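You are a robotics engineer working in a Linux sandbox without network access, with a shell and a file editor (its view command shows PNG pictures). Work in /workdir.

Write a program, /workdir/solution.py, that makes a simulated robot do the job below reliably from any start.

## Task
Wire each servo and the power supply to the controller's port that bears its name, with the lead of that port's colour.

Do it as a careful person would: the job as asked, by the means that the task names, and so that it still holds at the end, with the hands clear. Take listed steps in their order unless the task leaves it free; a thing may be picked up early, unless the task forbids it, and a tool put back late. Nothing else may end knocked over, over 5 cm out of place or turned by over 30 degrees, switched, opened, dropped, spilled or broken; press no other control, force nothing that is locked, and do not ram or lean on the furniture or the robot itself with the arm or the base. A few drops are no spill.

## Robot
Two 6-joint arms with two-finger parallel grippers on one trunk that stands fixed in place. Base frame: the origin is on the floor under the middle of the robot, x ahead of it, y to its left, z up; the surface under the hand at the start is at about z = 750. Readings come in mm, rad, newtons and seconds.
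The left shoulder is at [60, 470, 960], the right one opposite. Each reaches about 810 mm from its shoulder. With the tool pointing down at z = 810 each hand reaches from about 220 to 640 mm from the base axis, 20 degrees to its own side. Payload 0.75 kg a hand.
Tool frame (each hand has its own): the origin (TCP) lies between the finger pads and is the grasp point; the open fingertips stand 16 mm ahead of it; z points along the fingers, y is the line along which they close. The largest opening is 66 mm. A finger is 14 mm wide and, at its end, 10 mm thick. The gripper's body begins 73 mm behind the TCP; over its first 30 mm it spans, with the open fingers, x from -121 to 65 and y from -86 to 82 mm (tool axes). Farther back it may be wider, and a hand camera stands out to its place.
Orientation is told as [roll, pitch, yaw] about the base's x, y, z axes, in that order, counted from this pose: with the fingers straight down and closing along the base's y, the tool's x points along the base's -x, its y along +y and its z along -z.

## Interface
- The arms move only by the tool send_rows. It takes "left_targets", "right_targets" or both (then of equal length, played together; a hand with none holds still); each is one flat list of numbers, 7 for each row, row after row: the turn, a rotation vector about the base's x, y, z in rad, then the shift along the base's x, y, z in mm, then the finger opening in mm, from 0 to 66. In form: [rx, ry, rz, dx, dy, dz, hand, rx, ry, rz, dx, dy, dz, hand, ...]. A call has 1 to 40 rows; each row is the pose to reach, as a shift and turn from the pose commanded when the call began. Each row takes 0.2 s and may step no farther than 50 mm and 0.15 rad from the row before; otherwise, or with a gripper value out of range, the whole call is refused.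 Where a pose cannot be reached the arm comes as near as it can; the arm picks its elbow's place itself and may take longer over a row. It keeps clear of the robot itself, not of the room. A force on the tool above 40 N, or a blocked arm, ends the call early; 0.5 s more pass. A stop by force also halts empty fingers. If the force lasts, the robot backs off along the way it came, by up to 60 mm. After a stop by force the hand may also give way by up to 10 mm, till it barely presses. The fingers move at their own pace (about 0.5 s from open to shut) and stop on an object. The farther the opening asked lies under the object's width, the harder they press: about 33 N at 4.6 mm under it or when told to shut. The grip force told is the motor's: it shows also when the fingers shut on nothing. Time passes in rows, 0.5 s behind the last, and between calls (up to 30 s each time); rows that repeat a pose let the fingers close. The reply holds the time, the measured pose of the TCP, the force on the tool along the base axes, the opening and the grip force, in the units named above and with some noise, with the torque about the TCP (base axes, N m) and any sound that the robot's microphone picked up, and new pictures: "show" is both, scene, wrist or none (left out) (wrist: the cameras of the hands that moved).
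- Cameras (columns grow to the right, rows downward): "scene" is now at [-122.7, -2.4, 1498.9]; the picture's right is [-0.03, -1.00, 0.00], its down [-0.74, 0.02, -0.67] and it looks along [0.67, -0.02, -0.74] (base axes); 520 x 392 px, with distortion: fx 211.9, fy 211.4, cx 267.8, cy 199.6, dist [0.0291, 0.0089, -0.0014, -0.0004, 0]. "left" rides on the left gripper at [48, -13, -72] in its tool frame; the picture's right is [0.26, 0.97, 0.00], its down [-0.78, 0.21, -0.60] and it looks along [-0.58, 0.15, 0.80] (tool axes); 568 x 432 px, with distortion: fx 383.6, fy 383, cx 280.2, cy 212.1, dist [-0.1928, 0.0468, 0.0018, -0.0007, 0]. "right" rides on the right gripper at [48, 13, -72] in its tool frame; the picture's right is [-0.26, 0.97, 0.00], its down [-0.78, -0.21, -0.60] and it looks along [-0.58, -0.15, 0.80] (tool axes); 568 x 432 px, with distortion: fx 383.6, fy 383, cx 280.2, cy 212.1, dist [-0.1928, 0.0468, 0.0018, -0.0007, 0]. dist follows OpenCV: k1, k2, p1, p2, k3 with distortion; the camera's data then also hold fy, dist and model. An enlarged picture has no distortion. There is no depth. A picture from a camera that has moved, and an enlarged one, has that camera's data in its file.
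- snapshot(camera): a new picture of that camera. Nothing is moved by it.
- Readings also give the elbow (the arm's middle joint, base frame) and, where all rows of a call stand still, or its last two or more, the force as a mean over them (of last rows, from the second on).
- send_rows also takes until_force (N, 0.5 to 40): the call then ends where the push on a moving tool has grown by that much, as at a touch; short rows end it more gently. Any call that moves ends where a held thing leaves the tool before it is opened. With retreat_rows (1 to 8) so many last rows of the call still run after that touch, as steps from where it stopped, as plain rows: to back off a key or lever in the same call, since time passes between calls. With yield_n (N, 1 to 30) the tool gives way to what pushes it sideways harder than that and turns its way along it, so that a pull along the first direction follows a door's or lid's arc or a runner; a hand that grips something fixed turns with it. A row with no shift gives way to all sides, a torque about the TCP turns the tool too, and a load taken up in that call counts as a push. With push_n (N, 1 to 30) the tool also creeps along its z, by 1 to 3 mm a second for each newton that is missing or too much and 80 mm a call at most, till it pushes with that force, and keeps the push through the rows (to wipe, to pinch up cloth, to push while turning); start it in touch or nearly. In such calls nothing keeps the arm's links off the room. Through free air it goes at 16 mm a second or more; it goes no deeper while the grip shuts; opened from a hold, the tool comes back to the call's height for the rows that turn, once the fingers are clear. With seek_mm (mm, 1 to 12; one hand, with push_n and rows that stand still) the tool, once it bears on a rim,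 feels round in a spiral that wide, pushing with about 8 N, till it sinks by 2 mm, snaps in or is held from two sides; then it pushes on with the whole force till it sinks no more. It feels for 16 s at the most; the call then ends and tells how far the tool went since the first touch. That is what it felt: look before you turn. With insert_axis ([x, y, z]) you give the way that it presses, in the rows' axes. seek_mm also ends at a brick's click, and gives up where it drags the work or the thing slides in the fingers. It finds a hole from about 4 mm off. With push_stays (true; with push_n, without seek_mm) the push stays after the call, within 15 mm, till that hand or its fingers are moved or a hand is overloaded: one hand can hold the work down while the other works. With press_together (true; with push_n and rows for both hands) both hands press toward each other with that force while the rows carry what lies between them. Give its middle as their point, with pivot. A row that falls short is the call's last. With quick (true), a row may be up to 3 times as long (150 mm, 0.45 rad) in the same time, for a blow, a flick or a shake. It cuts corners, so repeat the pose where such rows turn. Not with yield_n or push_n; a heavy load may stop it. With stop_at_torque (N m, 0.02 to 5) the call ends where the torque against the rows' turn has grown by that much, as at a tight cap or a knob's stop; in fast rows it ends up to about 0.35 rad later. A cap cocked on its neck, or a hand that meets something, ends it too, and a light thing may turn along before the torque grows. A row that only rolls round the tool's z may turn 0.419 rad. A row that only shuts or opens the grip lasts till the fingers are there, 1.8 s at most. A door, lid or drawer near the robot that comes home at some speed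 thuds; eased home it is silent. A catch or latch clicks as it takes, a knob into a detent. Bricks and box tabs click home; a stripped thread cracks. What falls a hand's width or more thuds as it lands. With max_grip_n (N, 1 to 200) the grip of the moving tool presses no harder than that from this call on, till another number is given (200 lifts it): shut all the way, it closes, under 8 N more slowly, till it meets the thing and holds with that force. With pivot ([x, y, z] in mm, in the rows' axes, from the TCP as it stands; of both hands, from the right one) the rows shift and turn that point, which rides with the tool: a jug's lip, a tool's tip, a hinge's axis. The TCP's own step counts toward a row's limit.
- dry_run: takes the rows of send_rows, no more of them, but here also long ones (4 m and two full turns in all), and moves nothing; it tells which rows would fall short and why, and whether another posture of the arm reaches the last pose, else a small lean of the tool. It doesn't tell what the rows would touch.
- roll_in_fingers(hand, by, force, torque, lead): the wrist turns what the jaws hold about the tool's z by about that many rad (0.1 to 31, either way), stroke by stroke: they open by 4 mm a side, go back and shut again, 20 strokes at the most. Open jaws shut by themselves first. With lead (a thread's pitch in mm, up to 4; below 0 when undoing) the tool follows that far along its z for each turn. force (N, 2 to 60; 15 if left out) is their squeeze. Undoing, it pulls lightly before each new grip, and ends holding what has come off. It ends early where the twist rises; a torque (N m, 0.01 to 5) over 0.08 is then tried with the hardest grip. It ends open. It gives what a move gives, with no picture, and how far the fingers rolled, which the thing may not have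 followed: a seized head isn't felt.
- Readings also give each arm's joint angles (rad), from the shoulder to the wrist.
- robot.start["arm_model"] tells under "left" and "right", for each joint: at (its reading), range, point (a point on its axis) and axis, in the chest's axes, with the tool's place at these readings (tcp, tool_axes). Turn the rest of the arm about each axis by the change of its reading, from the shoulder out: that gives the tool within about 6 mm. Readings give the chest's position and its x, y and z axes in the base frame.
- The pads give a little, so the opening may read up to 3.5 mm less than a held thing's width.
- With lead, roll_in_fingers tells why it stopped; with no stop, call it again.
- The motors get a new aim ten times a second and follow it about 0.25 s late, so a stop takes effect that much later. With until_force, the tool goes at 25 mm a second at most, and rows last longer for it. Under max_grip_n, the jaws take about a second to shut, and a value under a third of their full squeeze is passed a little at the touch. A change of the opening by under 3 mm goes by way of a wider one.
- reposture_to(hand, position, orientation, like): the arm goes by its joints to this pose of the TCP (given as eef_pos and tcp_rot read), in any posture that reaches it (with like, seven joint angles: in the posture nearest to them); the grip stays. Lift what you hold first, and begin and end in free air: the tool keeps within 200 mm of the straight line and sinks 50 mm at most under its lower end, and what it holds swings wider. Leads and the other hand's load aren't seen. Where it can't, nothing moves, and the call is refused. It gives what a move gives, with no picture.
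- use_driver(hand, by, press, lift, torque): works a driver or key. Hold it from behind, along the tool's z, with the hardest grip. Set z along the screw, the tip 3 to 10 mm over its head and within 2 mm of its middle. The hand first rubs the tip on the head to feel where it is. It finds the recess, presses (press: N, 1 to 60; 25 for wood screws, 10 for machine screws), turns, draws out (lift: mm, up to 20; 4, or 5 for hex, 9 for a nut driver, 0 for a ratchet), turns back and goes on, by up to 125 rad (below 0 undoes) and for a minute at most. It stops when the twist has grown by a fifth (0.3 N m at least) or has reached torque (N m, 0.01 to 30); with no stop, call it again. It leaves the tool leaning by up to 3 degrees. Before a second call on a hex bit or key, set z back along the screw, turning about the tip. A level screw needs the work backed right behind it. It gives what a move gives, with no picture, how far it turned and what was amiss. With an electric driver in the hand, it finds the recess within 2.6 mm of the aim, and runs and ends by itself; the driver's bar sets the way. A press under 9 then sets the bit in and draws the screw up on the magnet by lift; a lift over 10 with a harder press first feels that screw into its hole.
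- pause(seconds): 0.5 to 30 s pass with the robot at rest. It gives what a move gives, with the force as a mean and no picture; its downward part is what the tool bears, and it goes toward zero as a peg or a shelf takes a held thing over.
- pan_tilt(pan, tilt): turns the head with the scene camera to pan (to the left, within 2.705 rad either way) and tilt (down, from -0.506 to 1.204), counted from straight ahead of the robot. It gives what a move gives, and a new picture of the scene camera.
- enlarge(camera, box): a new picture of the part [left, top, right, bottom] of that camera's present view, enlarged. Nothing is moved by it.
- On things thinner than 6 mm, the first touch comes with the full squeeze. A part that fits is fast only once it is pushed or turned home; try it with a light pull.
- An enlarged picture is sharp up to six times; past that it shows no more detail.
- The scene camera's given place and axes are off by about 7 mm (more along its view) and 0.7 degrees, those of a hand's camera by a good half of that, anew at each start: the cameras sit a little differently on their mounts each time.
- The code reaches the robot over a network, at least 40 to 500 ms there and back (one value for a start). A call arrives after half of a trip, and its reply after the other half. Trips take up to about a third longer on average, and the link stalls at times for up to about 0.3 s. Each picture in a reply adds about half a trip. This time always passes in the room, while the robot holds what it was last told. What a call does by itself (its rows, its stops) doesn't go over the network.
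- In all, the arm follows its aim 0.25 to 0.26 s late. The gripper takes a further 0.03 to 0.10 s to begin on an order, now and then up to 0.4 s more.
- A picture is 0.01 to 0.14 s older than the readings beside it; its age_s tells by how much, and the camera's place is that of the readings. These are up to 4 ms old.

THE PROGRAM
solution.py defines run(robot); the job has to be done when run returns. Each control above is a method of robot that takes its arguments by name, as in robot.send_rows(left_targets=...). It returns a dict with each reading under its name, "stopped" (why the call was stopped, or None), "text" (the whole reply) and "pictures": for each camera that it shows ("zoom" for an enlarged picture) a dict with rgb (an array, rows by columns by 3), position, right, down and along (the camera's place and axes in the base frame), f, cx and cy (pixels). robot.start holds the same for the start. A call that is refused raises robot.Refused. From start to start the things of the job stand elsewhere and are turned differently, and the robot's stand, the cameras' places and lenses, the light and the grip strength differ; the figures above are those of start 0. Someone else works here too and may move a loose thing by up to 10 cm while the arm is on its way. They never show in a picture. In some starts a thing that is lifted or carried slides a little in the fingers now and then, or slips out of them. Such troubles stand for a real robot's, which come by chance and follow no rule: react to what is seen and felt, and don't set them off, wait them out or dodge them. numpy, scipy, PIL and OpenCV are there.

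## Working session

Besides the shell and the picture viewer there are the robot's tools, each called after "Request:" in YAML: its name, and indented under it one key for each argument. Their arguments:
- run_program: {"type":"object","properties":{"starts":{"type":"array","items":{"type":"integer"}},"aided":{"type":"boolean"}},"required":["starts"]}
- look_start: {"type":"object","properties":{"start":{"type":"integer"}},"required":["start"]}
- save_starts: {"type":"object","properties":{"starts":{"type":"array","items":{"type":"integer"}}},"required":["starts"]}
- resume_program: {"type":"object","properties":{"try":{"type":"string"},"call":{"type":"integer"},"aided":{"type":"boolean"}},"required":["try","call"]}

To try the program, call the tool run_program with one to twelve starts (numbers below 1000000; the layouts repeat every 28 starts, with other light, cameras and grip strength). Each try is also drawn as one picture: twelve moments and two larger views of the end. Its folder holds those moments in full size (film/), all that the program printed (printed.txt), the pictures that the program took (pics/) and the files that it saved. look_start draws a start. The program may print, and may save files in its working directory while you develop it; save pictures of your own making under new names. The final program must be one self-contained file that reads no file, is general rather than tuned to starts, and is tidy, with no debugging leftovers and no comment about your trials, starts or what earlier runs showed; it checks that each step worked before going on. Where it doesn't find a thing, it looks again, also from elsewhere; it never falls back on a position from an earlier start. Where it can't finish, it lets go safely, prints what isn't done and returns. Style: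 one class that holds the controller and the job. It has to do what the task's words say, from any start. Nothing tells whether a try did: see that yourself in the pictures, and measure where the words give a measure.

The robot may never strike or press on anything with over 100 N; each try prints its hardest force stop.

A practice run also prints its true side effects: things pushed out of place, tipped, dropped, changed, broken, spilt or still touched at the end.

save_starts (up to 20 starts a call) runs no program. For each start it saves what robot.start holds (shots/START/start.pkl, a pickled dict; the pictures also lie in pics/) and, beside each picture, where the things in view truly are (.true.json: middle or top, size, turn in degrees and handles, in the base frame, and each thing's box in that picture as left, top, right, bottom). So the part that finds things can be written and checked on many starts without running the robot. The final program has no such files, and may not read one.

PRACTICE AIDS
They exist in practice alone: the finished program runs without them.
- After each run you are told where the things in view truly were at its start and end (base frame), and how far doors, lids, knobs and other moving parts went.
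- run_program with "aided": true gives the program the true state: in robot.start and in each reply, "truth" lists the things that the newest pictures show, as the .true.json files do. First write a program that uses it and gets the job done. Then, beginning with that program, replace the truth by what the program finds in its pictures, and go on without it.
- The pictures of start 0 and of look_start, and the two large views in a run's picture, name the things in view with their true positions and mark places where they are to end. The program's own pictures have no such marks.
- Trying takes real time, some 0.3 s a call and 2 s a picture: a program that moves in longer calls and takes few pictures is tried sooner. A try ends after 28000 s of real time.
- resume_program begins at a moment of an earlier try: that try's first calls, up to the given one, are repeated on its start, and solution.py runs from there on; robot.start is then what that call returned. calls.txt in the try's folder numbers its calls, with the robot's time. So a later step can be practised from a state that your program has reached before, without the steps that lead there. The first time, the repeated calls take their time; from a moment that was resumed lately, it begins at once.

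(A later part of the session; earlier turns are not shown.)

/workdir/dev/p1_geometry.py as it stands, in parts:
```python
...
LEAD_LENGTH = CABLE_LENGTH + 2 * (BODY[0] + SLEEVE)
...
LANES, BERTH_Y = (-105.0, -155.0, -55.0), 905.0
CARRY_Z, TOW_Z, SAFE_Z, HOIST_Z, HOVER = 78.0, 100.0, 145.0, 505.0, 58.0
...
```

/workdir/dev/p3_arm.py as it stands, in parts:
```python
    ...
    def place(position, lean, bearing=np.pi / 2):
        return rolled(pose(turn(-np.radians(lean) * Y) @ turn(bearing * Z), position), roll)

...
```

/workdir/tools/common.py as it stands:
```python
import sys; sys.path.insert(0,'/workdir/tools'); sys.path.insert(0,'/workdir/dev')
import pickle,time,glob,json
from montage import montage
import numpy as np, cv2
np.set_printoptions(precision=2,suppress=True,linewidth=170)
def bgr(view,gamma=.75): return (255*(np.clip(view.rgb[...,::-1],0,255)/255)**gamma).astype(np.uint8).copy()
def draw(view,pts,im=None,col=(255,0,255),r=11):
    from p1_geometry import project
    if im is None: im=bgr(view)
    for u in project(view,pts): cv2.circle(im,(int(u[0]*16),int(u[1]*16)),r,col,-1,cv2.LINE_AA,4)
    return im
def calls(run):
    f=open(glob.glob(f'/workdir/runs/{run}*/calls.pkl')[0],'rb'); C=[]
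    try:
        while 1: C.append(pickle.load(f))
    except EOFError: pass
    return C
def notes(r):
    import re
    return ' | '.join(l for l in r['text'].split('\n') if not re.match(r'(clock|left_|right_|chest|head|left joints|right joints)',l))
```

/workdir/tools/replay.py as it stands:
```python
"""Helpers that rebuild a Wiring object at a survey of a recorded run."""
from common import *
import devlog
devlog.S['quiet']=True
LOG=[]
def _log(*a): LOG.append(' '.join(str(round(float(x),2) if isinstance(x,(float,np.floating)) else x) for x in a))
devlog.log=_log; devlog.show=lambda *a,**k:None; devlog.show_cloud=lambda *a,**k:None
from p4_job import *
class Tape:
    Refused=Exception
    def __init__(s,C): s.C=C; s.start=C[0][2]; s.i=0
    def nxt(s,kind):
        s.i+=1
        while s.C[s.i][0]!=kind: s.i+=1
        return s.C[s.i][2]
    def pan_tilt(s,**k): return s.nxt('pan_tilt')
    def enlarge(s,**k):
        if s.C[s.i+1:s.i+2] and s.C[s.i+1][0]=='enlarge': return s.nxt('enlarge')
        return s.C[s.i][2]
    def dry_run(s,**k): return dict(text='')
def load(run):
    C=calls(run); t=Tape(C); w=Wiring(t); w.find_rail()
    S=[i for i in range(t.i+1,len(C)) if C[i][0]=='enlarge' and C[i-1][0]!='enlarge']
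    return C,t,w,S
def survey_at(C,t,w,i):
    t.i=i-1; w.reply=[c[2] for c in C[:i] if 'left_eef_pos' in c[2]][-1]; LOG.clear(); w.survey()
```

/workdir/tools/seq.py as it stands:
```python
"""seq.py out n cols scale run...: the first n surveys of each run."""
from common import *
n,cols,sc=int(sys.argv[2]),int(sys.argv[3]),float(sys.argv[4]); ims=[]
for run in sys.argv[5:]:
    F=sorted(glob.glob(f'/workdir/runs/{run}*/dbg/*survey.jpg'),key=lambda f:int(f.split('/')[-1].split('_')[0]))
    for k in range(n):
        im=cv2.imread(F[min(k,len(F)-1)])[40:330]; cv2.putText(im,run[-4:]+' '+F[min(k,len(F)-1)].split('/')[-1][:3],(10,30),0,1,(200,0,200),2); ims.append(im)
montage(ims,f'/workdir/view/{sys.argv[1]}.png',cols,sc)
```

```bash
cd /workdir; cat dev/p3_arm.py; sed -n 1,75p dev/p1_geometry.py
```

```text
from p2_scene import *  # dev


# The arms. Their readings are off the true pose by an error that depends on the posture; it is
# learnt, as a Gaussian process, from pictures of the rail.

def arm_lines(shoulder, tool):
    """A point on each joint's axis and the axis itself, for a tool pose reached with the elbow up."""
    wrist = tool[:3, 3] - WRIST_LENGTH * tool[:3, 2]
    span = wrist - shoulder
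    across, fold = unit(np.cross(Z, span)), min(1.0, np.linalg.norm(span) / ARM_LENGTH)
    forearm = fold * unit(span) + np.sqrt(1 - fold ** 2) * np.cross(across, unit(span))
    return (np.array([shoulder, shoulder, wrist - ARM_LENGTH / 2 * forearm, wrist, wrist, wrist]),
            np.array([Z, across, across, forearm, unit(np.cross(forearm, tool[:3, 2])), tool[:3, 2]]))


def stretch(shoulder, tool):
    """Up to 0 while an arm is well bent, 1 where it is nearly straight."""
    return (np.linalg.norm(tool[:3, 3] - WRIST_LENGTH * tool[:3, 2] - shoulder, axis=-1) - 545) / 42


def strain(shoulder, tool):
    """0 for a tool pose that an arm reaches with ease, over 1 for one that it should not try."""
    _, across, _, forearm, hinge, fingers = arm_lines(shoulder, tool)[1]
    bend = np.arccos(forearm @ fingers)
    swing = np.arctan2(-tool[0, 1], tool[1, 1]) - np.arctan2(-across[0], across[1])
    roll = np.arctan2(-hinge @ tool[:3, 0], hinge @ tool[:3, 1])
    roll = swing + (roll - swing + np.pi) % (2 * np.pi) - np.pi
    return max(0.0, stretch(shoulder, tool), (0.65 - bend) / 0.3, (bend - 1.85) / 0.2, (abs(roll) - 2.6) / 0.3,
               (np.arccos(np.clip(hinge @ across, -1, 1)) - 1.7) / 0.4)


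def posture_of(shoulder, tool):
    """A posture's place among others, and the tool's twists from likely joint offsets, sag and misplacements."""
    tcp, (points, axes) = tool[:3, 3], arm_lines(shoulder, tool)
    joints = np.r_[axes.T, np.cross(axes, tcp - points).T] * np.radians(1.5)
    levers = np.cross(axes, tcp - 100 * tool[:3, 2] - points)[:, 2] / [400, 400, 300, 100, 100, 100]
    rail = np.block([[np.eye(3), np.zeros((3, 3))], [np.cross(np.eye(3), tcp).T, np.eye(3)]])
    camera = np.kron(np.eye(2), tool[:3, :3])
    return Record(place=np.r_[tcp / 250, tool[:3, :3].ravel()],
                  causes=np.c_[joints, joints * levers, rail * spread((0.3, 0.3, 0.5), (8, 10, 2)), camera * spread(0.4, 3)])


def kinship(first, second):
    """The covariance of the errors in two lists of postures."""
    apart = np.array([a.place for a in first])[:, None] - np.array([b.place for b in second])
    return (np.vstack([a.causes for a in first]) @ np.vstack([b.causes for b in second]).T
            + np.kron(np.exp(-(apart ** 2).sum(-1)), np.diag(spread(0.3, 1.0) ** 2)))


def expected_error(posture, lessons):
    """The error in a posture and its standard deviation; lessons are postures with a measured error."""
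    own = kinship([posture], [posture])
    if not lessons:
        return np.zeros(6), np.sqrt(np.diag(own))
    link = kinship(lessons, [posture])
    gain = np.linalg.solve(kinship(lessons, lessons) + block_diag(*(lesson.noise for lesson in lessons)), link).T
    return gain @ np.concatenate([lesson.error for lesson in lessons]), np.sqrt(np.diag(own - gain @ link))


# Grips.

def gripping(pitch, lean=0.0, skew=0.0, along=2.0):
    """The tool's pose in a plug's frame. Angles are in degrees; with pitch the fingers point toward the nose."""
    rotation = Rotation.from_euler("ZXY", (skew, lean, -pitch), degrees=True).as_matrix() @ TOOL_DOWN
    return pose(rotation, turn(np.radians(skew) * Z) @ (along, 0, -3.2) - TIP_Z * rotation[:, 2])


@cache
def grips(pitches):
    """Ways to take a plug. A skewed grip turns the plug as it shuts; a high one stays above other cables."""
    result = []
    placings = [(0, along) for along in (1, -3, -7, 6)] + [(skew, 0) for skew in (15, -15, 30, -30)]
    ways = list(product((0, 8, -8), placings)) + [(lean, (0, 1)) for lean in (16, -16)]
    for pitch, (lean, (skew, along)), high in product(pitches, ways, (False, True)):
        angle = np.radians(abs(skew))
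        result.append(Record(pose=gripping(pitch, lean, skew, along), settled=gripping(pitch, 0, 0, along),
                             floor=CABLE_THICKNESS + 0.5 if high else 0.8,
                             opening=(2 * BODY[1] + 14 * np.sin(angle)) / np.cos(angle) + 9,
                             par=(pitch, lean, skew, along, high),  # dev
                             cost=abs(pitch - 18) / 40 + abs(lean) / 14 + (skew / 35) ** 2 + abs(skew) / 100
                             + abs(along - 1) / 15 + 0.8 * high))
    return result


@cache
def pinches():
    """Ways to take a piece of cable."""
    return [Record(pose=shifted(gripping(pitch, 0, skew, 0), -3 * Z), floor=-0.4, opening=18 + abs(skew) / 4,
                   par=(pitch, 0, skew, "pinch"),  # dev
                   cost=abs(pitch) / 40 + (skew / 50) ** 2)
            for pitch, skew in product((0, 15, -15, 30), (0, 25, -25, 50, -50))]


def tool_for(place, grip):
    """The tool's pose for a grip on a thing, raised if need be to keep the hand above the grip's floor."""
    tool = place @ grip.pose
    return shifted(tool, max(0.0, grip.floor - carry(tool, hand_points(round(grip.opening)))[:, 2].min()) * Z)


def on_its_side(plug):
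    return abs(plug[2, 1]) > abs(plug[2, 2])


def upright(plug, tilt=1.0):
    """A plug's pose, rolled so that z is its most upward axis, with a share of its tilt if that is marked."""
    level = pose(turn(heading(plug) * Z), plug[:3, 3])
    twist = twist_between(level, rolled(plug, -np.pi / 2 * round(roll_of(plug) / (np.pi / 2))))
    return nudged(level, tilt * twist) if np.linalg.norm(twist[:3]) > np.radians(7) else level


def squared(plug):
    """A plug's pose in the tool's frame once the fingers have shut on two of its sides."""
    nose = unit(plug[:3, 0] * (1, 0, 1))
    flat = pose(np.c_[nose, Y, np.cross(nose, Y)], plug[:3, 3] * (1, 0, 1))
    return rolled(flat, np.pi / 2 * round(roll_in_fingers(plug) / (np.pi / 2)))


def roll_in_fingers(plug):
    """The roll of a plug, given in the tool's frame, while the fingers shut along a level line."""
    return np.arctan2(-plug[1, 2], plug[1, 1])


def fitting_roll(plug, socket):
    """The roll nearest to that of a held plug with which it goes into a socket."""
    return roll_in_fingers(plug) if socket.round else np.pi * round(roll_in_fingers(plug) / np.pi)


def drawn_back(tool, distance):
    return shifted(tool, -distance * tool[:3, 2])


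def obstacles(sockets):
    """The low and high corners of the rail's plate, what stands on it, and the plugs in the sockets."""
    ends = [socket.y for socket in sockets]
    boxes = [((PLATE_X, min(ends) - 65, 0), (RAIL_DEPTH, max(ends) + 65, PLATE_Z))]
    for socket in sockets:
        half = 52 if socket.pale else 29
        boxes.append(((0, socket.y - half, 0), (RAIL_DEPTH, socket.y + half, TOP_Z)))
        if not (socket.port or socket.pale):
            boxes.append(((HORN_X, socket.y - 16, 0), (RAIL_DEPTH, socket.y + 16, HORN_Z)))
        if socket.taken:
            boxes.append(((-60, socket.y - BODY[1], SOCKET_Z - 8), (0, socket.y + BODY[1], SOCKET_Z + BODY[2])))
    return np.array(boxes).transpose(1, 0, 2)


def clearance(tool, opening, boxes):
    """How far the hand stays from the boxes."""
    points = carry(tool, hand_points(round(opening)))
    points = points[(points[:, 2] < HORN_Z + 10) & (points[:, 0] > -70), None]
    boxes = boxes[:, (boxes[0, :, 1] < tool[1, 3] + 130) & (boxes[1, :, 1] > tool[1, 3] - 130)]
    return np.sqrt(((points - np.clip(points, *boxes)) ** 2).sum(-1).min(initial=100.0))


def crowding(tool, grip, points):
    """How much of the leads is where the fingers come down and shut; raised cable counts for more."""
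    x, y, z = carry(inverse(tool), points).T
    behind, slack = np.maximum(TIP_Z - z, 0), 1.5 + points[:, 2] / 6
    met = ((np.abs(x) < TIP_HALF_WIDTH + 0.3 * behind + slack) & (np.abs(y) < grip.opening / 2 + 0.47 * behind + slack)
           & (points[:, 2] + CABLE_THICKNESS / 2 > grip.floor))
    return (points[met, 2] + 8).sum() / 80


def exposure(spots, points):
    """How badly a plug would lie at each spot: near cables, near the rail or near the table's edges."""
    near = np.exp(-((spots[:, None, :2] - points[:, :2]) ** 2).sum(-1) / 26 ** 2) @ (points[:, 2] + 6) / 300
    return (near + np.interp(spots[:, 0], (-300, TABLE_FRONT + 45, -130, -75, 100), (25, 1, 0, 0, 15))
            + np.maximum(0, TABLE_RIGHT + 95 - spots[:, 1]) / 15)


def brink(x):
    """The risk that a lead slides off the table when its cable reaches forward to x."""
    return np.interp(x - TABLE_FRONT, (-85, 0, 30, 55), (25, 5, 1, 0))


def pulls(plug, piece, points):
    """Ways along the table to draw a plug by a piece of its cable, and the cost of each."""
    bearings = heading(piece) + np.radians(np.arange(90, 271, 15))
    ways = np.concatenate([np.c_[np.cos(bearings), np.sin(bearings), 0 * bearings] * length for length in (35, 55, 80, 110, 150)])
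    tail, lengths = (plug[:3, 3] - piece[:3, 3]) * (1, 1, 0), np.linalg.norm(ways, axis=1)
    spots = piece[:3, 3] + ways + unit(tail - ways) * np.linalg.norm(tail)
    raised = points[points[:, 2] > piece[2, 3] + 7, :2] - piece[:2, 3]
    nearest = np.clip(ways[:, :2] @ raised.T / lengths[:, None] ** 2, 0, 1)[..., None] * ways[:, None, :2]
    in_the_way = (np.linalg.norm(nearest - raised, axis=-1) < 20).sum(1) / 2
    idle = np.maximum(0, 30 - np.linalg.norm(spots - plug[:3, 3], axis=1)) / 8
    return ways, exposure(spots, points) + brink(piece[0, 3] + ways[:, 0]) + in_the_way + lengths / 150 + idle


# Routes: places that a held plug passes between two others.

def turned_to(place, bearing, position):
    return pose(turn((bearing - heading(place)) * Z) @ place[:3, :3], position)


def direct_route(start, end):
    """Back from the rail, then turning on the first third of the way."""
    return [shifted(start, (min(0, -75 - start[0, 3]), 0, end[2, 3] - start[2, 3])),
            shifted(end, (start[1, 3] - end[1, 3]) * 2 / 3 * Y)]


def towing_route(start, end, lane):
    """Nose first along the lane in which the lead lay, turning last, so that the lead keeps off its neighbours."""
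    way, x = end[1, 3] - start[1, 3], np.clip(lane[0, 3], TABLE_FRONT + 40, -60)
    return [turned_to(start, heading(lane), (x, start[1, 3] + np.sign(way) * gone, TOW_Z))
            for gone in np.linspace(15, abs(way) - 95, int(abs(way) / 60))]


def hoisting_route(start, end, roll):
    """Up till the lead hangs free, so that its other plug catches on nothing, then down to pay it out toward the
    left. The hand leans back where it is high, to reach there."""
    def place(position, lean, bearing=np.pi / 2):
        return rolled(pose(turn(-np.radians(lean) * Y) @ turn(bearing * Z), position), roll)

    x, y = np.clip(start[0, 3], TABLE_FRONT + 65, -80), start[1, 3]
    places = [place((x, y - 15, SAFE_Z), 10, heading(start) / 3 + np.pi / 3)]
    places += [place((x, top, HOIST_Z), 45) for top in np.arange(y - 120, max(y - 100, end[1, 3] - CABLE_LENGTH - 100), 40)]
    return places + [place(end[:3, 3] + (0, -share * CABLE_LENGTH, (HOIST_Z - end[2, 3]) * share ** 0.75), 30 * share ** 4)
                     for share in (1, 0.85, 0.7, 0.5, 0.3, 0.12)]
"""Wire the servos and the power supply to the controller's ports of the same names.

All lengths are in mm and all poses are 4 x 4 matrices. The work is done in the rail's frame: its
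origin is on the table under the middle of the controller's front, x points into the sockets, y to
the left and z up. A plug's frame is in the middle of its body, with x toward its nose.
"""
from functools import cache
from itertools import combinations, permutations, product
from types import SimpleNamespace as Record

import cv2
import numpy as np
from scipy.linalg import block_diag
from scipy.ndimage import gaussian_filter1d, maximum_filter1d
from scipy.spatial import ConvexHull, KDTree
from scipy.spatial.transform import Rotation

HANDS = {"left": 1, "right": -1}
HUES = {"red": 358.0, "yellow": 47.0, "green": 135.0, "blue": 222.0}
X, Y, Z = np.eye(3)
TOOL_DOWN = np.diag([-1.0, 1.0, -1.0])
TABLE_Z = 750.0

# The parts.
PORT_PITCH = 42.0
PORT_LABEL, DEVICE_LABEL, LABEL_HEIGHT = 39.25, 46.25, 15.35
SOCKET_Z, LABEL_Z, TOP_Z, HORN_Z = 46.2, 70.4, 84.3, 98.0
TOP_LABEL_X, PLATE_X, PLATE_Z, HORN_X, RAIL_DEPTH = 10.7, -7.0, 9.0, 18.0, 75.0
SLOT_RIM, ROUND_RIM, ROUND_HOLE = (5.43, 3.32), 3.55, 3.2
BODY, BODY_ROUNDING = np.array([15.0, 8.0, 6.5]), 2.3
NOSE, SLEEVE, CABLE_LENGTH, CABLE_THICKNESS, DROOP_LENGTH = 8.5, 10.0, 425.0, 4.5, 165.0
SEATED_X = -14.6
LEAD_LENGTH = CABLE_LENGTH + 2 * (BODY[0] + SLEEVE)
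ROLLS = (0, 90, 30, -30, 60, -60)

# The arm, and the hand in the tool's frame.
ARM_LENGTH, WRIST_LENGTH = 606.0, 199.8
CAMERA_MOUNT = np.array([48.2, -12.7, -72.6])
TIP_Z, TIP_HALF_WIDTH = 16.0, 4.84

# The work space.
TABLE_XS, TABLE_YS = np.arange(-320.0, 70), np.arange(-500.0, 960)
TABLE_FRONT, TABLE_RIGHT = -215.0, -385.0
LANES, BERTH_Y = (-105.0, -155.0, -55.0), 905.0
CARRY_Z, TOW_Z, SAFE_Z, HOIST_Z, HOVER = 78.0, 100.0, 145.0, 505.0, 58.0
RESTS = {"left": (260, 800, TABLE_Z + 260), "right": (300, -460, TABLE_Z + 260)}
BASE_FRONT, BASE_TOP = 170.0, 840.0
PLUG_PITCHES, MOVE_PITCHES, MOST_LEAN = (13, 18, 23, 28, 33), (-12, 0, 11, 22, 33), np.radians(48)
TOUCH_FORCE, MOST_ROWS, MOST_STEPS = 8.0, 40, 40


def unit(v):
    return v / np.linalg.norm(v, axis=-1, keepdims=True)


def turn(vector):
    return Rotation.from_rotvec(vector).as_matrix()


def pose(rotation=None, position=(0, 0, 0)):
    result = np.eye(4)
    result[:3, :3] = np.eye(3) if rotation is None else rotation
    result[:3, 3] = position
    return result


def inverse(frame):
    return pose(frame[:3, :3].T, -frame[:3, :3].T @ frame[:3, 3])


def carry(frame, points):
    """Points given in a frame, or in each of a stack of frames, as seen from outside it."""
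    origin = frame[:3, 3] if frame.ndim == 2 else frame[:, None, :3, 3]
    return np.asarray(points) @ frame[..., :3, :3].swapaxes(-1, -2) + origin
```

```bash
cd /workdir/tools; python3 seq.py m 4 4 0.35 022_start7028 022_start7029 022_start7036 022_start7038 022_start7040 022_start7042 022_start7043 022_start7047; ls ../runs/022_start7040/dbg | head -50; cat ../runs/022_start7040/out.txt | cut -c1-170 | grep -v learn | tail -50
```

```text
014_0_fingers.jpg
017_1_learn.jpg
021_2_learn.jpg
024_3_learn.jpg
028_4_learn.jpg
037_5_fingers.jpg
040_6_learn.jpg
043_7_learn.jpg
046_8_learn.jpg
049_9_learn.jpg
055_0_survey.jpg
062_1_cloud.jpg
062_2_see.jpg
071_3_see.jpg
082_4_held.jpg
085_5_air.jpg
099_6_survey.jpg
105_7_cloud.jpg
105_8_see.jpg
110_9_see.jpg
116_0_held.jpg
119_1_air.jpg
137_2_survey.jpg
142_3_cloud.jpg
142_4_see.jpg
147_5_see.jpg
153_6_held.jpg
153_7_held.jpg
153_8_held.jpg
156_9_air.jpg
177_0_survey.jpg
[124]    go left [-155.   903.    20.6] n 1 miss [-0.1 -0.1 -0.2  0.4  1.2  0.3] F [-3.5, -4.2, 3.2]
[125]    NOTE: heard: thud, thud [2.0, 0.7, 0.0]
[134]   plug yellow [-119.   465.5    6.3] [ -1.   -0.4 -67.8] 3.2 0.86
[134]   plug red [ -36.6 -135.7    6.4] [ -0.7   0.1 -88.9] 3.11 1.0
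[134]   plug red [-46.6 334.7   6.4] [ 0.8  0.2 90.7] 3.03 0.97
[134]   plug green [-76.9 155.3   6.4] [ 0.3  0.1 90.4] 3.03 1.0
[134]   plug green [ -85.5 -314.4    6.4] [ -0.1   0.4 -89.9] 2.99 1.0
[134]   plug yellow [-105.3  908.8    5.9] [ 0.6  1.6 91.5] 2.74 0.95
[137]   plug yellow [-118.9  465.7    6.4] [ -0.7  -0.3 -67.7] 3.2 0.86
[137]   plug red [-46.6 334.7   6.4] [ 0.8  0.2 90.7] 3.03 0.97
[137]   plug green [-76.9 155.3   6.4] [ 0.3  0.1 90.4] 3.03 1.0
[137]   plug green [ -85.5 -314.4    6.4] [ -0.1   0.4 -89.9] 2.99 1.0
[137]   plug red [ -36.2 -135.7    6.3] [ -0.8  -0.1 -87.9] 2.97 0.97
[137]   plug yellow [-105.3  908.8    5.9] [ 0.6  1.6 91.5] 2.74 0.95
[137]   crossings set()
[138]    option move_plug red [-46.6 334.7] left (11, -8, 0, 1, False) 3.75
[138] STEP move_plug left red [-46.6 334.7   6.4] -> 275.2 (11, -8, 0, 1, False) 3.75  t 273.7
[139]    go left [-56.5 321.5 145. ] n 0 miss [-1.5 -2.5 -0.3  2.8 -4.9 -6.8] F [-4.8, 4.4, 0.0]
[140]    go left [-56.5 321.5  75.7] n 0 miss [ 0.4  0.4 -0.2 -0.6  1.4 -2.2] F [1.2, -2.1, 1.9]
[142]   see red [-47.6 336.3   4.8] [ 0.3  1.1 91.4] 77 0.99
[143]    option move_plug red [-47.6 336.3] left (11, -8, 0, 1, False) 3.75
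[144]    go left [-57.4 323.   75.7] n 0 miss [ 0.2  0.3  0.1 -0.9  2.2 -1.3] F [0.0, -0.3, 1.5]
[144] DO move_plug left red [-47.6 336.3   4.8] -> 275.2 (11, -8, 0, 1, False) 3.75 
[145]    run_up left [-51.7 331.3  33.9] gain 1 miss [-0.  -0.2  0.1  1.2  0.8 -0.7] F [1.1, -1.1, 2.0]
[147]   see red [-47.7 336.4   5.6] [ 1.6  0.5 91.3] 76 0.97
[148]    go left [-49.8 334.3  19.4] n 0 miss [-0.1 -0.2 -0.   0.6 -0.4 -0.1] F [0.3, 0.3, 3.9]
[149]   closed 15.3 before [ 1.1 -0.9 14.2] [ 9.4 11.7  0.1]
[151]    go left [-54.2 328.2  47.9] n 1 miss [-0.2 -0.6 -0.2  0.6 -1.2  2. ] F [0.0, -0.1, -4.2]
[153]   held [ 1.8  0.  11.5] [ 0.1 10.7 -0.2] 44 0.8 at [-53.  329.6  34.8] w 15.3
[153]   held [ 1.9  0.  11.2] [ 0.7 11.1 -0. ] 44 0.8 at [-53.  329.4  35.1] w 15.3
[153]   held [ 1.4  0.5 12. ] [3.6 9.8 0.7] 36 0.92 at [-53.4 330.   34.3] w 15.3
[154]   lay down at [-55.  905.    8.5] [ 3.5  0.  90. ] tool [-54.5 904.4  20.6] 5.67
[154]   route [(-81, 314, 157), (-88, 209, 513), (-88, 249, 513)] [0.9 0.6 0.4 1.3 0.2]
[159]    go left [-54.5 904.4  36.1] n 1 miss [-0.2 -0.3  0.1  1.3  0.9  5.1] F [6.7, 5.1, -3.4]
[160]    go left [-54.5 904.4  35.6] n 0 miss [ 0.  -0.3 -0.   1.5  1.8  2.6] F [2.3, 1.7, -4.1]
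[164]    go left [-54.5 904.4  20.6] n 3 miss [-0.1 -0.  -0.1  0.2 -0.9  0. ] F [2.5, 0.6, 2.1]
[174]   plug yellow [-119.   465.5    6.3] [ -0.9  -0.4 -67.8] 3.2 0.86
[174]   plug green [-78.6 156.2   6.4] [ 0.3  0.1 91. ] 3.03 1.0
[174]   plug green [ -85.5 -313.9    6.3] [ -0.1   0.6 -89.8] 2.99 1.0
[174]   plug red [-76.  475.    6.4] [ -1.3   0.4 -57.3] 2.92 1.0
[174]   plug yellow [-105.3  908.9    5.9] [ 0.6  1.7 91.5] 2.73 0.96
[174]   plug red [-54.5 919.    6.5] [ 0.   0.  97.5] 2.72 0.55
[177]   plug yellow [-118.9  465.8    6.4] [ -0.6  -0.3 -67.6] 3.2 0.86
[177]   plug green [-78.6 156.2   6.4] [ 0.3  0.1 91. ] 3.03 1.0
[177]   plug green [ -85.5 -313.9    6.3] [ -0.1   0.6 -89.8] 2.99 1.0
[177]   plug red [-76.  475.1   6.4] [ -1.2   0.7 -57.7] 2.95 1.0
[177]   plug yellow [-105.3  908.9    5.9] [ 0.6  1.7 91.5] 2.73 0.96
[177]   plug red [-54.5 919.    6.5] [ 0.   0.  97.5] 2.72 0.55
[177]   crossings set()
[178]    option connect green [ -85.5 -313.9] right (18, 0, 15, 0, False) 0.68
```

View /workdir/view/m.png

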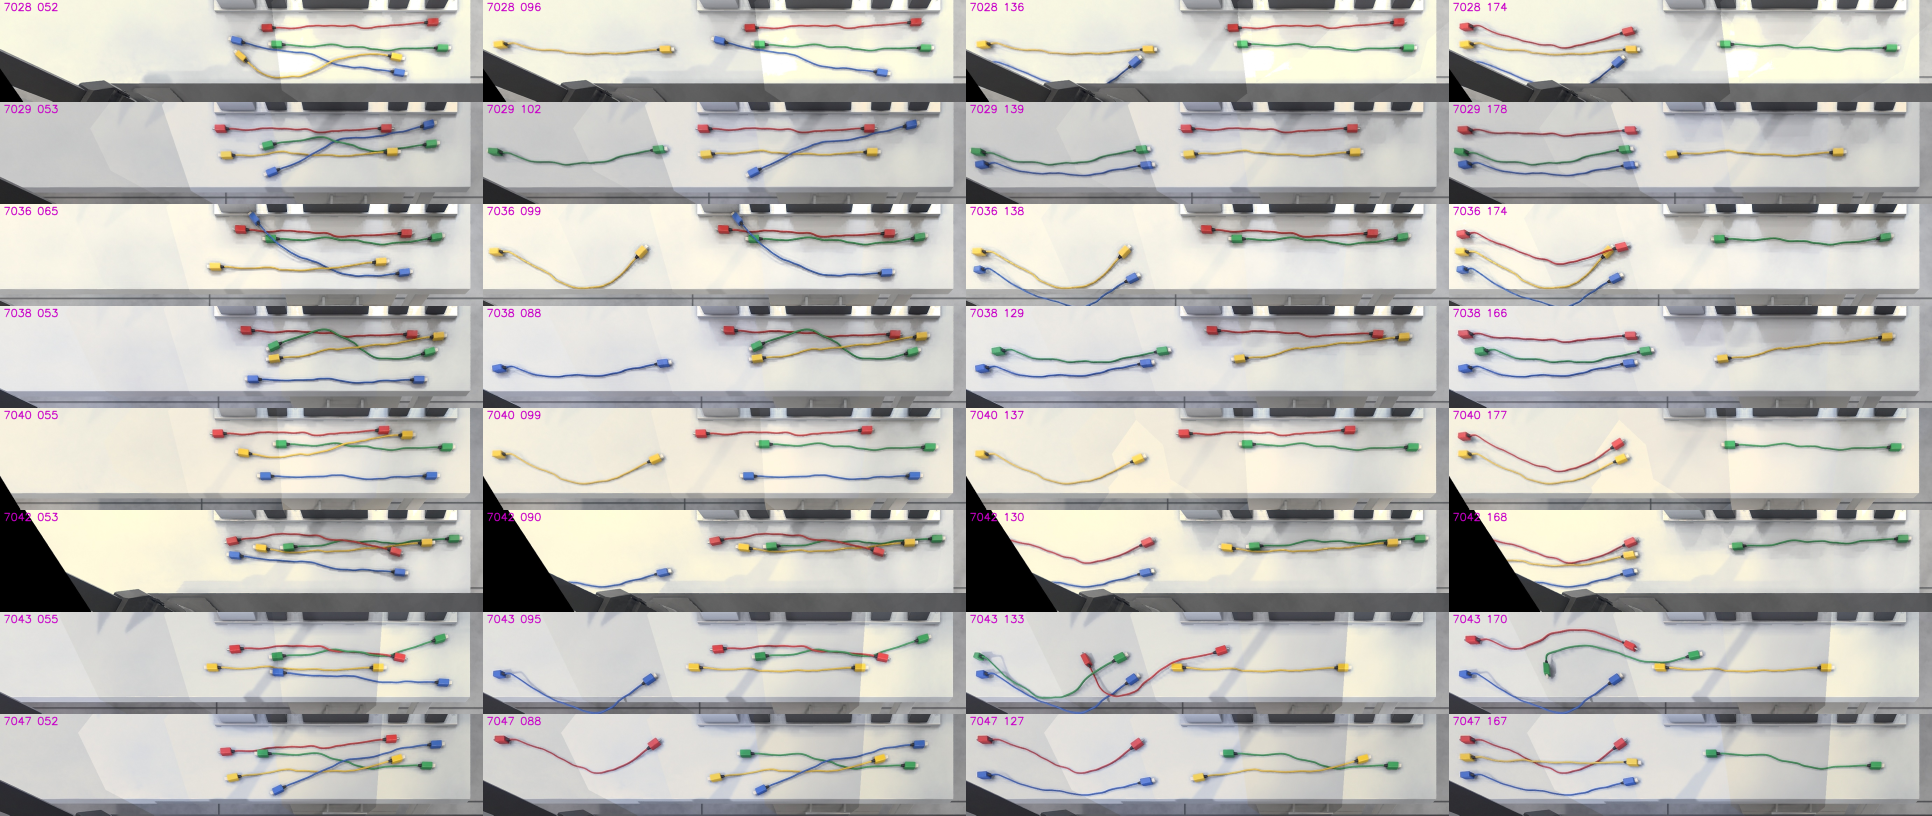

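```bash
cd /workdir/tools; python3 - <<'E'
import cv2, glob, numpy as np
fs = sorted(glob.glob('../runs/022_start7040/dbg/*air*'))+sorted(glob.glob('../runs/022_start7036/dbg/*air*'))+sorted(glob.glob('../runs/022_start7029/dbg/*air*'))
print(fs)
ims=[cv2.resize(cv2.imread(f),(600,450)) for f in fs[:9]]
while len(ims)%3: ims.append(ims[0]*0)
cv2.imwrite('../view/m.png',np.vstack([np.hstack(ims[i:i+3]) for i in range(0,len(ims),3)]))
E
grep -n "def path_through" -A22 ../dev/*.py; grep -n "route\|lay down" ../runs/022_start70{36,29}/out.txt | cut -c1-200
```

```text
['../runs/022_start7040/dbg/085_5_air.jpg', '../runs/022_start7040/dbg/119_1_air.jpg', '../runs/022_start7040/dbg/156_9_air.jpg', '../runs/022_start7036/dbg/084_7_air.jpg', '../runs/022_start7036/dbg/123_3_air.jpg', '../runs/022_start7036/dbg/158_9_air.jpg', '../runs/022_start7029/dbg/078_7_air.jpg', '../runs/022_start7029/dbg/125_7_air.jpg', '../runs/022_start7029/dbg/162_4_air.jpg']
../dev/p1_geometry.py:114:def path_through(poses):
../dev/p1_geometry.py-115-    """Poses at most 25 mm and 5 degrees apart on the straight ways from each of these to the next."""
../dev/p1_geometry.py-116-    path = []
../dev/p1_geometry.py-117-    for start, end in zip(poses, poses[1:]):
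../dev/p1_geometry.py-118-        twist = twist_between(start, end)
../dev/p1_geometry.py-119-        count = int(max(np.linalg.norm(twist[:3]) / np.radians(5), np.linalg.norm(twist[3:]) / 25)) + 1
../dev/p1_geometry.py-120-        path += [nudged(start, twist * (k + 1) / count) for k in range(count)]
../dev/p1_geometry.py-121-    return path
../dev/p1_geometry.py-122-
../dev/p1_geometry.py-123-
../dev/p1_geometry.py-124-def box_corners(low, high):
../dev/p1_geometry.py-125-    return np.array(list(product(*zip(low, high))), float)
../dev/p1_geometry.py-126-
../dev/p1_geometry.py-127-
../dev/p1_geometry.py-128-def hidden(eye, points, solids):
../dev/p1_geometry.py-129-    """Which points lie behind one of the convex solids, each given by its corners."""
../dev/p1_geometry.py-130-    result = np.zeros(len(points), bool)
../dev/p1_geometry.py-131-    for corners in solids:
../dev/p1_geometry.py-132-        planes = ConvexHull(corners).equations
../dev/p1_geometry.py-133-        outside = planes[:, :3] @ eye + planes[:, 3]
../dev/p1_geometry.py-134-        rate = (points - eye) @ planes[:, :3].T
../dev/p1_geometry.py-135-        crossing = -outside / np.where(np.abs(rate) < 1e-9, 1e-9, rate)
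../dev/p1_geometry.py-136-        enter = np.where(rate < 0, crossing, 0).max(1)
../runs/022_start7036/out.txt:50:[82]   lay down at [-105.   905.     8.5] [ 0.  0. 90.] tool [-105.  900.   19.] 2.89
../runs/022_start7036/out.txt:51:[82]   route [(-151, 312, 155), (-157, 207, 512), (-157, 247, 512)] [0.5 0.3 0.1 1.  0.2]
../runs/022_start7036/out.txt:78:[121]   lay down at [-155.   905.     8.5] [ 0.  0. 90.] tool [-155.1  893.    18.8] 5.67
../runs/022_start7036/out.txt:79:[121]   route [(-85, 199, 154), (-87, 213, 512), (-87, 253, 512)] [1.5 1.4 1.2 1.9 1. ]
../runs/022_start7036/out.txt:106:[156]   lay down at [-55.  905.    8.5] [ 0.4  0.  90. ] tool [-54.8 896.7  21.3] 5.93
../runs/022_start7036/out.txt:107:[156]   route [(-82, 235, 157), (-88, 210, 514), (-88, 250, 514)] [1.5 1.4 1.  1.9 1. ]
../runs/022_start7029/out.txt:49:[76]   lay down at [-105.   905.     8.5] [137.   0.  90.] tool [-102.1  896.3   44. ] 5.81
../runs/022_start7029/out.txt:50:[76]   route [(-102, 156, 149), (-104, 171, 507), (-104, 211, 507)] [1.6 1.3 1.1 3.6 1.1]
../runs/022_start7029/out.txt:78:[123]   lay down at [-155.   905.     8.5] [ 0.  0. 90.] tool [-154.9  901.    18.3] 5.34
../runs/022_start7029/out.txt:79:[123]   route [(-151, 155, 154), (-156, 90, 511), (-156, 130, 511)] [0.8 0.6 0.5 1.4 0.6]
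../runs/022_start7029/out.txt:107:[160]   lay down at [-55.  905.    8.5] [ 1.1  0.  90. ] tool [-55.  894.4  21.2] 6.9
../runs/022_start7029/out.txt:108:[160]   route [(-83, 292, 157), (-89, 266, 514), (-89, 306, 514)] [0.9 1.4 1.9 1.  1.9]
```

View /workdir/view/m.png

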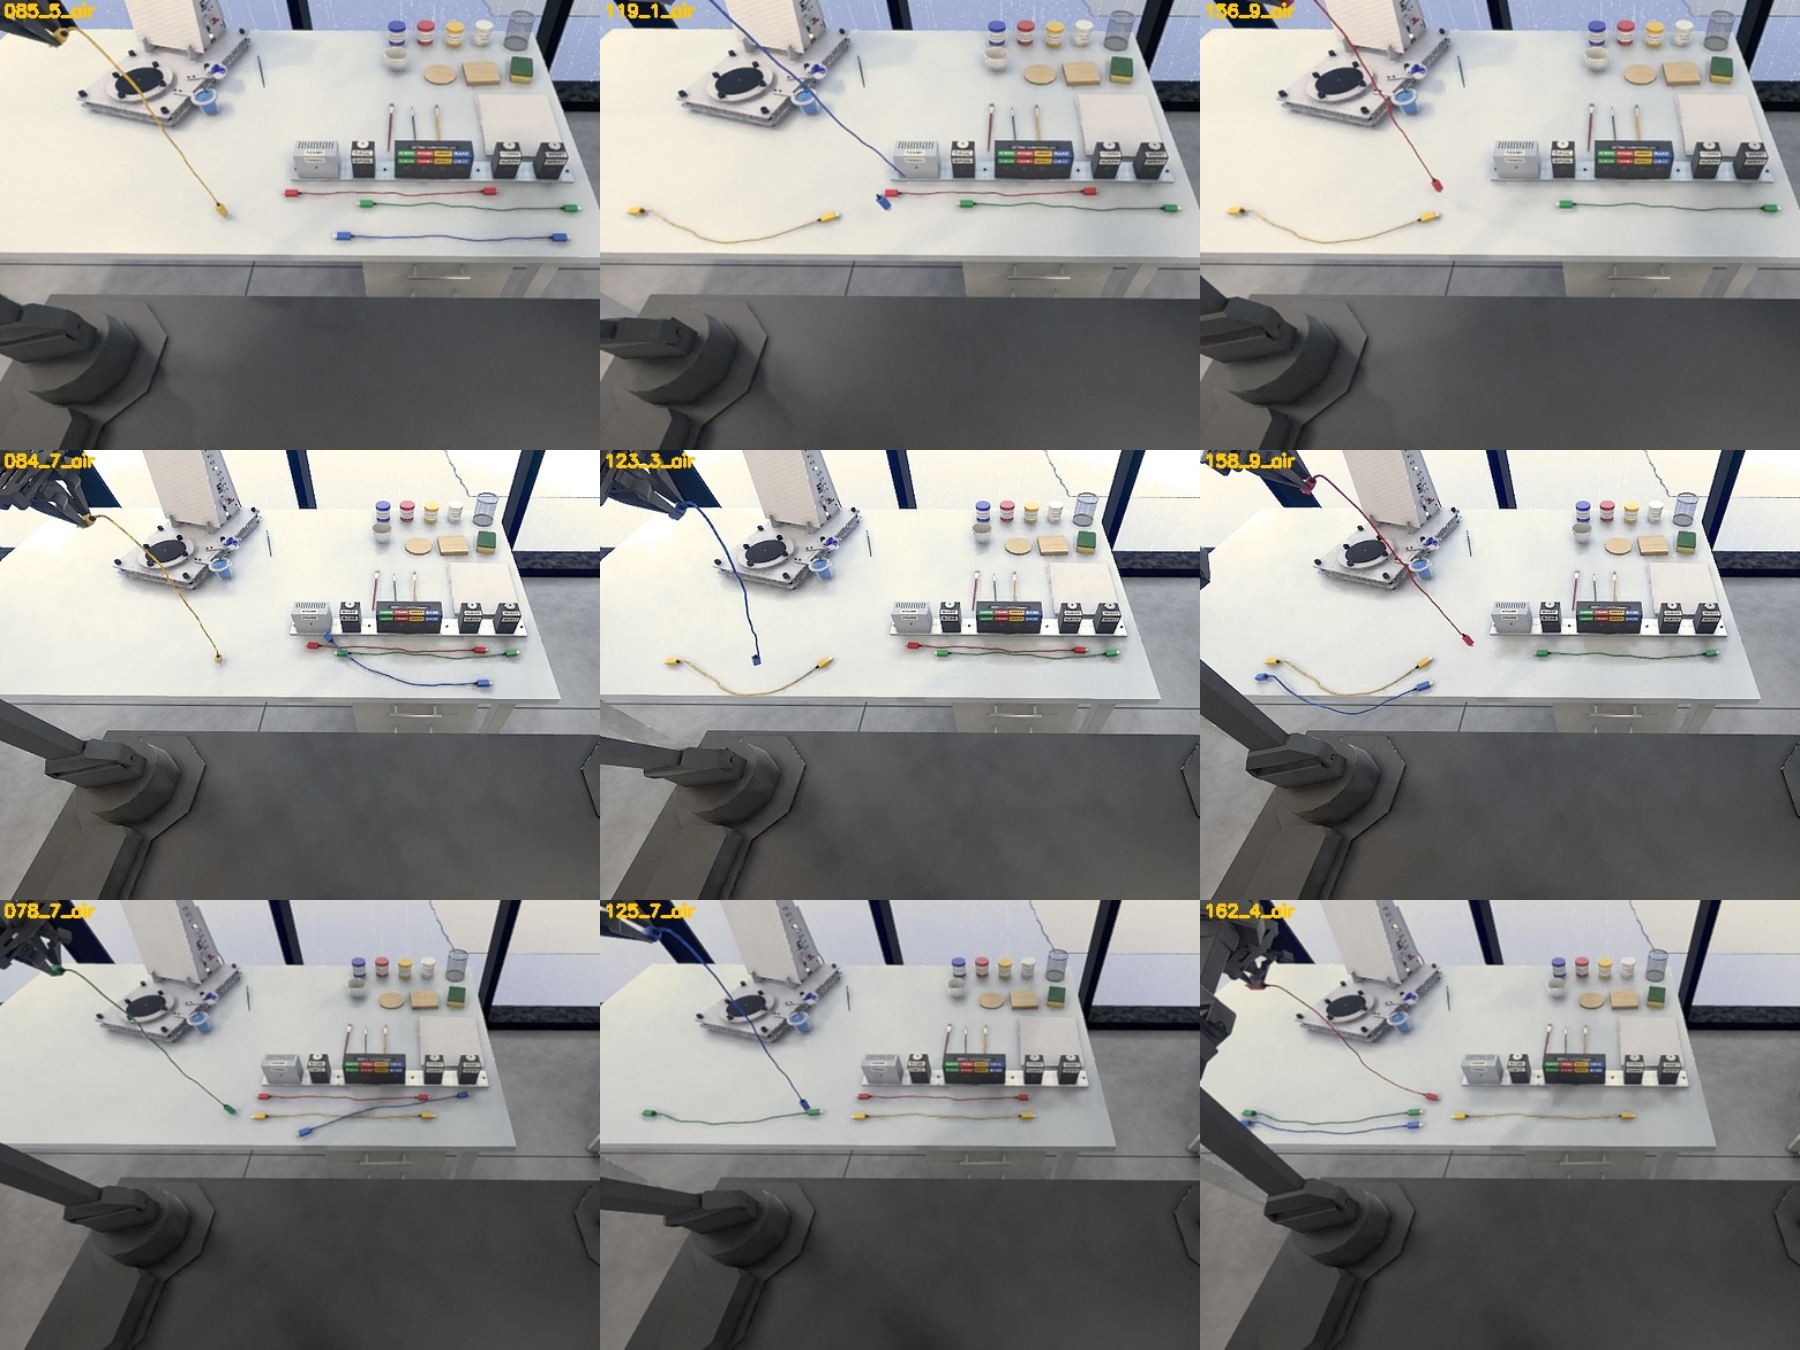

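```bash
cd /workdir; python3 - <<'E'
import re
p='dev/p3_arm.py'; s=open(p).read()
old=s[s.index("    places += [place((x, top, HOIST_Z), 45)"):]
new='''    places += [place((x, top, HOIST_Z), 45) for top in np.arange(y - 120, max(y - 100, end[1, 3] - PAY_OUT - 40), 40)]
    heights = HOIST_Z - 40 - end[2, 3]
    return places + [place(end[:3, 3] + (0, -share * PAY_OUT, heights * np.sin(share * np.pi / 2)), 35 * share ** 3)
                     for share in (1, 0.85, 0.7, 0.5, 0.3, 0.12)]
'''
s=s.replace(old,new); open(p,'w').write(s)
p='dev/p1_geometry.py'; s=open(p).read()
s=s.replace("LANES, BERTH_Y = (-105.0, -155.0, -55.0), 905.0","LANES, BERTH_Y, PAY_OUT = (-100.0, -148.0, -52.0), 905.0, LEAD_LENGTH + 70")
open(p,'w').write(s)
E
python3 tools/build.py; cat tools/t27.py | head -70
```

```text
1576 lines
"""Offline: whole plans incl. parking and routes for each rail position with ideal leads."""
from replay import *
import sys
def mk(y,c,port,pale=False): return Record(y=y,colour=c,port=port,round=c=='red',pale=pale,taken=False,short=None)
def curve(a,b,L=425):
    ends=[carry(p,(-25,0,0))[:2] for p in (a,b)]; t=np.linspace(0,1,220)[:,None]
    for reach in range(5,340,3):
        c=ends[0],ends[0]-reach*a[:2,0],ends[1]-reach*b[:2,0],ends[1]
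        P=sum(w*t**k*(1-t)**(3-k)*c[k] for k,w in enumerate((1,3,3,1)))
        if np.linalg.norm(np.diff(P,axis=0),axis=1).sum()>L-8: break
    z=np.full(len(P),2.25)
    for e,p in zip(ends,(a,b)):
        if p[2,3]>20:
            s=np.minimum(1,np.linalg.norm(P-e,axis=1)/165); z=np.maximum(z,46*(1-s*s*(3-2*s)))
    P=np.c_[P,z]; return np.vstack([P+(1,1,0),P-(1,1,0)])
st=pickle.load(open('/workdir/shots/0/start.pkl','rb'))
class R:
    start=st; Refused=Exception
    def dry_run(s,**k): return dict(text='')
def flat(x,y,h): return pose(turn(np.radians(h)*Z),(x,y,6.5))
def worst(w,hand,start,tool,height):
    out={}
    w.tool=lambda h: start; w.follow=lambda h,p: out.update(s=max(w.strain(h,t) for t in p)); w.go=lambda *a: None
    w.carry_over(hand,tool,height); return out['s']
RAILS=[(423,-40),(423,10),(423,60),(423,110),(473,-40),(473,10),(473,60),(473,110),(523,-90),(523,-40),(523,10),(523,60),(523,110)]
first=sys.argv[1]
for fx,fy in RAILS[int(sys.argv[2])::int(sys.argv[3])]:
    w=Wiring(R()); w.rail=pose(None,(fx,fy,750)); t0=time.time()
    w.sockets=[mk(63,'green',1),mk(21,'red',1),mk(-21,'yellow',1),mk(-63,'blue',1),mk(275.6,'red',0,True),mk(165.6,'blue',0),mk(-175.2,'green',0),mk(-279.6,'yellow',0)]
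    E={c:[flat(x,y,-90),flat(x,y+470,90)] for c,x,y in (('yellow',-130,-130),('green',-90,-270),('blue',-170,-280),('red',-45,-150))}
    out=[]
    for n in range(18):
        w.leads={c:curve(*E[c]) for c in E}; w.loose=[Record(colour=c,pose=p,seen=True) for c in E for p in E[c] if p[2,3]<20]
        if n==0:
            w.crossings={('yellow','green')} if first=='g' else set(); w.make_plan(); w.crossings=set()
        s=w.next_step()
        if not s: break
        w.tried.append(s); c=s.plug.colour; k=0 if E[c][0] is s.plug.pose else 1
        tag=f"{c[0]}{k}{s.hand[0].upper()}{s.grip.par[0]},{s.grip.par[1]},{s.grip.par[2]}:{s.cost:.1f}"
        if s.action==w.drag_cable: out.append(tag+'DRAG'); break
        held=w.arms[s.hand].held=Record(colour=c,pose=inverse(s.grip.settled),socket=s.plug.socket,berth=s.plug.berth,origin=s.plug.pose)
        start=drawn_back(tool_for(s.place,s.grip),30)
        if s.action==w.connect:
            e=worst(w,s.hand,start,shifted(socket_pose(s.plug.socket)@s.grip.settled,-52*X),78)
            s.plug.socket.taken=True; s.plug.socket.short=0; E[c][k]=socket_pose(s.plug.socket)
            if k==0: E[c][1]=flat(E[c][1][0,3],s.plug.socket.y+400,90)
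        else:
            r=w.resting_place(s.hand,start@held.pose)
            e=worst(w,s.hand,start,tool_for(r.place,r.grip),78 if held.berth is None else 24)
            hd=np.degrees(heading(r.place)); E[c][k]=flat(*r.place[:2,3],hd+0.3*(np.degrees(heading(s.plug.pose))-hd))
            if k==0: E[c][1]=flat(E[c][1][0,3],r.place[1,3]+450,90)
            elif held.berth is not None: E[c][0]=flat(r.place[0,3],r.place[1,3]-470,-90); held.berth[1,3]=r.place[1,3]
            tag+=f">({r.place[0,3]:.0f},{r.place[1,3]:.0f},{hd:.0f}°)"
        w.arms[s.hand].held=None
        out.append(tag+(f'!{e:.1f}' if e>.9 else ''))
    print(fx,fy,*out,'%.0fs'%(time.time()-t0),flush=True)
```

```bash
cd /workdir/tools; (python3 t27.py y 0 2 > /tmp/a.txt &) ; python3 t27.py y 1 2 > /tmp/b.txt; sleep 15; cat /tmp/a.txt /tmp/b.txt | cut -c1-330
```

```text
423 -40 g1L0,0,0:3.5>(-95,905,90°) b1L0,0,0:3.5>(-145,905,90°) r1L11,-8,0:3.7>(-55,905,90°) y0R13,0,0:1.0 y1R18,0,0:0.0 g0L33,0,0:4.4>(-125,5,-105°) g0R13,0,15:0.9 g1L18,0,0:0.1 b0L33,0,0:4.7>(-85,-115,-75°) b0R18,0,0:0.2 b1L18,0,0:0.1 r0L28,0,0:0.3 r1L18,0,0:1.3 5s
423 60 g1L22,0,-15:3.5>(-95,905,90°) b1L11,8,0:3.7>(-145,905,90°) r1L11,-8,0:4.1>(-55,905,90°) y0R18,0,15:0.7 y1L18,0,0:0.3 g0L33,0,0:4.5>(-95,-175,-90°) g0R18,0,0:0.2 g1L18,0,0:0.0 b0L23,0,0:0.1 b1L18,0,0:0.3 r0L18,0,0:0.0 r1L13,0,0:2.0 7s
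473 -40 b1L11,0,0:3.3>(-145,905,90°) g1L0,0,0:3.5>(-95,905,90°) r1L11,-8,0:3.7>(-55,905,90°) y0R18,0,0:0.6 y1R23,0,0:0.2 g0L33,0,0:4.4>(-75,35,-30°) g0R18,8,15:1.1 g1L23,0,0:0.2 b0L33,0,0:4.4>(-75,-100,-45°)!1.0 b0R18,0,0:0.0 b1L18,0,0:0.0 r0L33,0,0:0.8 r1L18,0,0:1.2 11s
473 60 b1L11,0,0:3.2>(-145,905,90°) g1L22,0,-15:3.5>(-95,905,90°) r1L11,-8,0:4.2>(-55,905,90°) y0R13,0,0:0.5 y1L18,0,0:0.0 g0L33,0,0:4.4>(-105,-145,-90°) g0R18,0,0:0.4 g1L18,0,0:0.0 b0L33,0,0:0.6 b1L18,0,0:0.1 r0L18,0,0:0.0 r1L13,0,0:1.6 7s
523 -90 b1L11,0,0:3.2>(-145,905,90°) g1L0,0,0:3.5>(-95,905,90°) r1L11,-8,0:3.7>(-55,905,90°) y0R13,0,0:0.4 y1R18,0,0:0.1 g0L33,0,0:4.4>(-135,5,-90°) g0R13,0,15:0.7 g1R33,-16,0:2.6 b0L33,0,0:4.4>(-135,-10,-75°) b0R18,0,0:0.2 b1L23,0,0:0.1 r0L33,0,0:4.4>(-75,95,-15°) r0R28,16,0:1.9 r1L18,0,0:0.0 11s
523 10 b1L22,0,0:3.1>(-145,905,90°) g1L22,0,-15:3.5>(-95,905,90°) r1L11,-8,0:4.1>(-55,905,90°) y0R18,0,0:0.2 y1R33,0,-15:2.0 g0L33,0,0:4.4>(-85,-130,-60°)!1.0 g0R18,0,0:0.2 g1L23,0,0:0.1 b0L33,0,0:4.3>(-75,-115,-45°) b0R28,0,15:0.7 b1L18,0,0:0.0 r0L33,0,0:0.5 r1L18,0,0:1.2 9s
523 110 b1L22,0,0:3.3>(-145,905,90°) g1L33,0,-15:4.0>(-105,905,90°) r1L22,-16,0:5.7>(-55,860,90°)!1.0 y0R13,8,15:2.0 y1L18,0,0:0.0 g0L33,0,0:4.4>(-95,-190,-45°) g0R23,0,15:0.6 g1L18,0,0:0.0 b0L28,0,0:0.3 b1L18,0,0:0.1 r0L18,0,0:0.0 r1L13,0,0:0.5 5s
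423 10 g1L0,0,0:3.5>(-95,905,90°) b1L0,0,0:3.6>(-145,905,90°) r1L11,-8,0:3.8>(-55,905,90°) y0R18,0,0:0.9 y1R28,0,0:0.4 g0L33,0,0:4.4>(-105,-145,-90°) g0R18,0,0:0.2 g1L18,0,0:0.0 b0L28,0,0:1.2 b1L18,0,0:0.0 r0L18,0,0:0.0 r1L13,0,0:1.7 4s
423 110 g1L22,0,-15:3.5>(-95,905,90°) b1L11,8,0:3.8>(-145,905,90°) r1L11,-8,0:5.3>(-55,905,90°)!1.0 y0R13,0,0:0.9 y1L18,0,0:0.2 g0L33,0,0:1.4 g1L18,0,0:0.0 b0L18,0,0:0.0 b1L18,0,0:0.8 r0L18,0,0:0.0 r1L13,0,0:2.2 5s
473 10 b1L11,0,0:3.2>(-145,905,90°) g1L0,0,0:3.5>(-105,905,90°) r1L11,-8,0:3.7>(-55,905,90°) y0R13,0,0:0.4 y1R33,0,0:0.8 g0L33,0,0:4.4>(-95,-130,-75°) g0R18,0,0:0.0 g1L18,0,0:0.0 b0L33,0,0:4.0>(-75,-115,-45°) b0R18,0,0:0.0 b1L18,0,0:0.0 r0L23,0,0:0.1 r1L18,0,0:1.4 10s
473 110 b1L22,0,0:3.2>(-145,905,90°) g1L22,0,-15:3.7>(-105,905,90°) r1L0,0,0:5.2DRAG 6s
523 -40 b1L11,0,0:3.2>(-145,905,90°) g1L0,0,0:3.5>(-95,905,90°) r1L11,-8,0:3.7>(-55,905,90°) y0R18,0,0:0.3 y1R33,0,0:0.4 g0L33,0,0:4.4>(-155,-25,-90°) g0R18,0,0:0.8 g1L23,0,0:0.9 b0L33,0,0:4.4>(-115,-100,-60°)!1.0 b0R18,0,0:0.0 b1L18,0,0:0.0 r0L33,0,0:1.9 r1L18,0,0:1.0 11s
523 60 b1L22,0,0:3.1>(-145,905,90°) g1L22,0,-15:3.6>(-105,905,90°) r1L22,-16,0:4.7>(-55,905,90°) y0R18,8,15:1.1 y1L28,0,0:0.5 g0L33,0,0:4.4>(-115,-160,-75°) g0R18,0,15:0.4 g1L18,0,0:0.0 b0L33,0,0:1.2 b1L18,0,0:0.0 r0L18,0,0:0.0 r1L13,0,0:1.4 7s
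```

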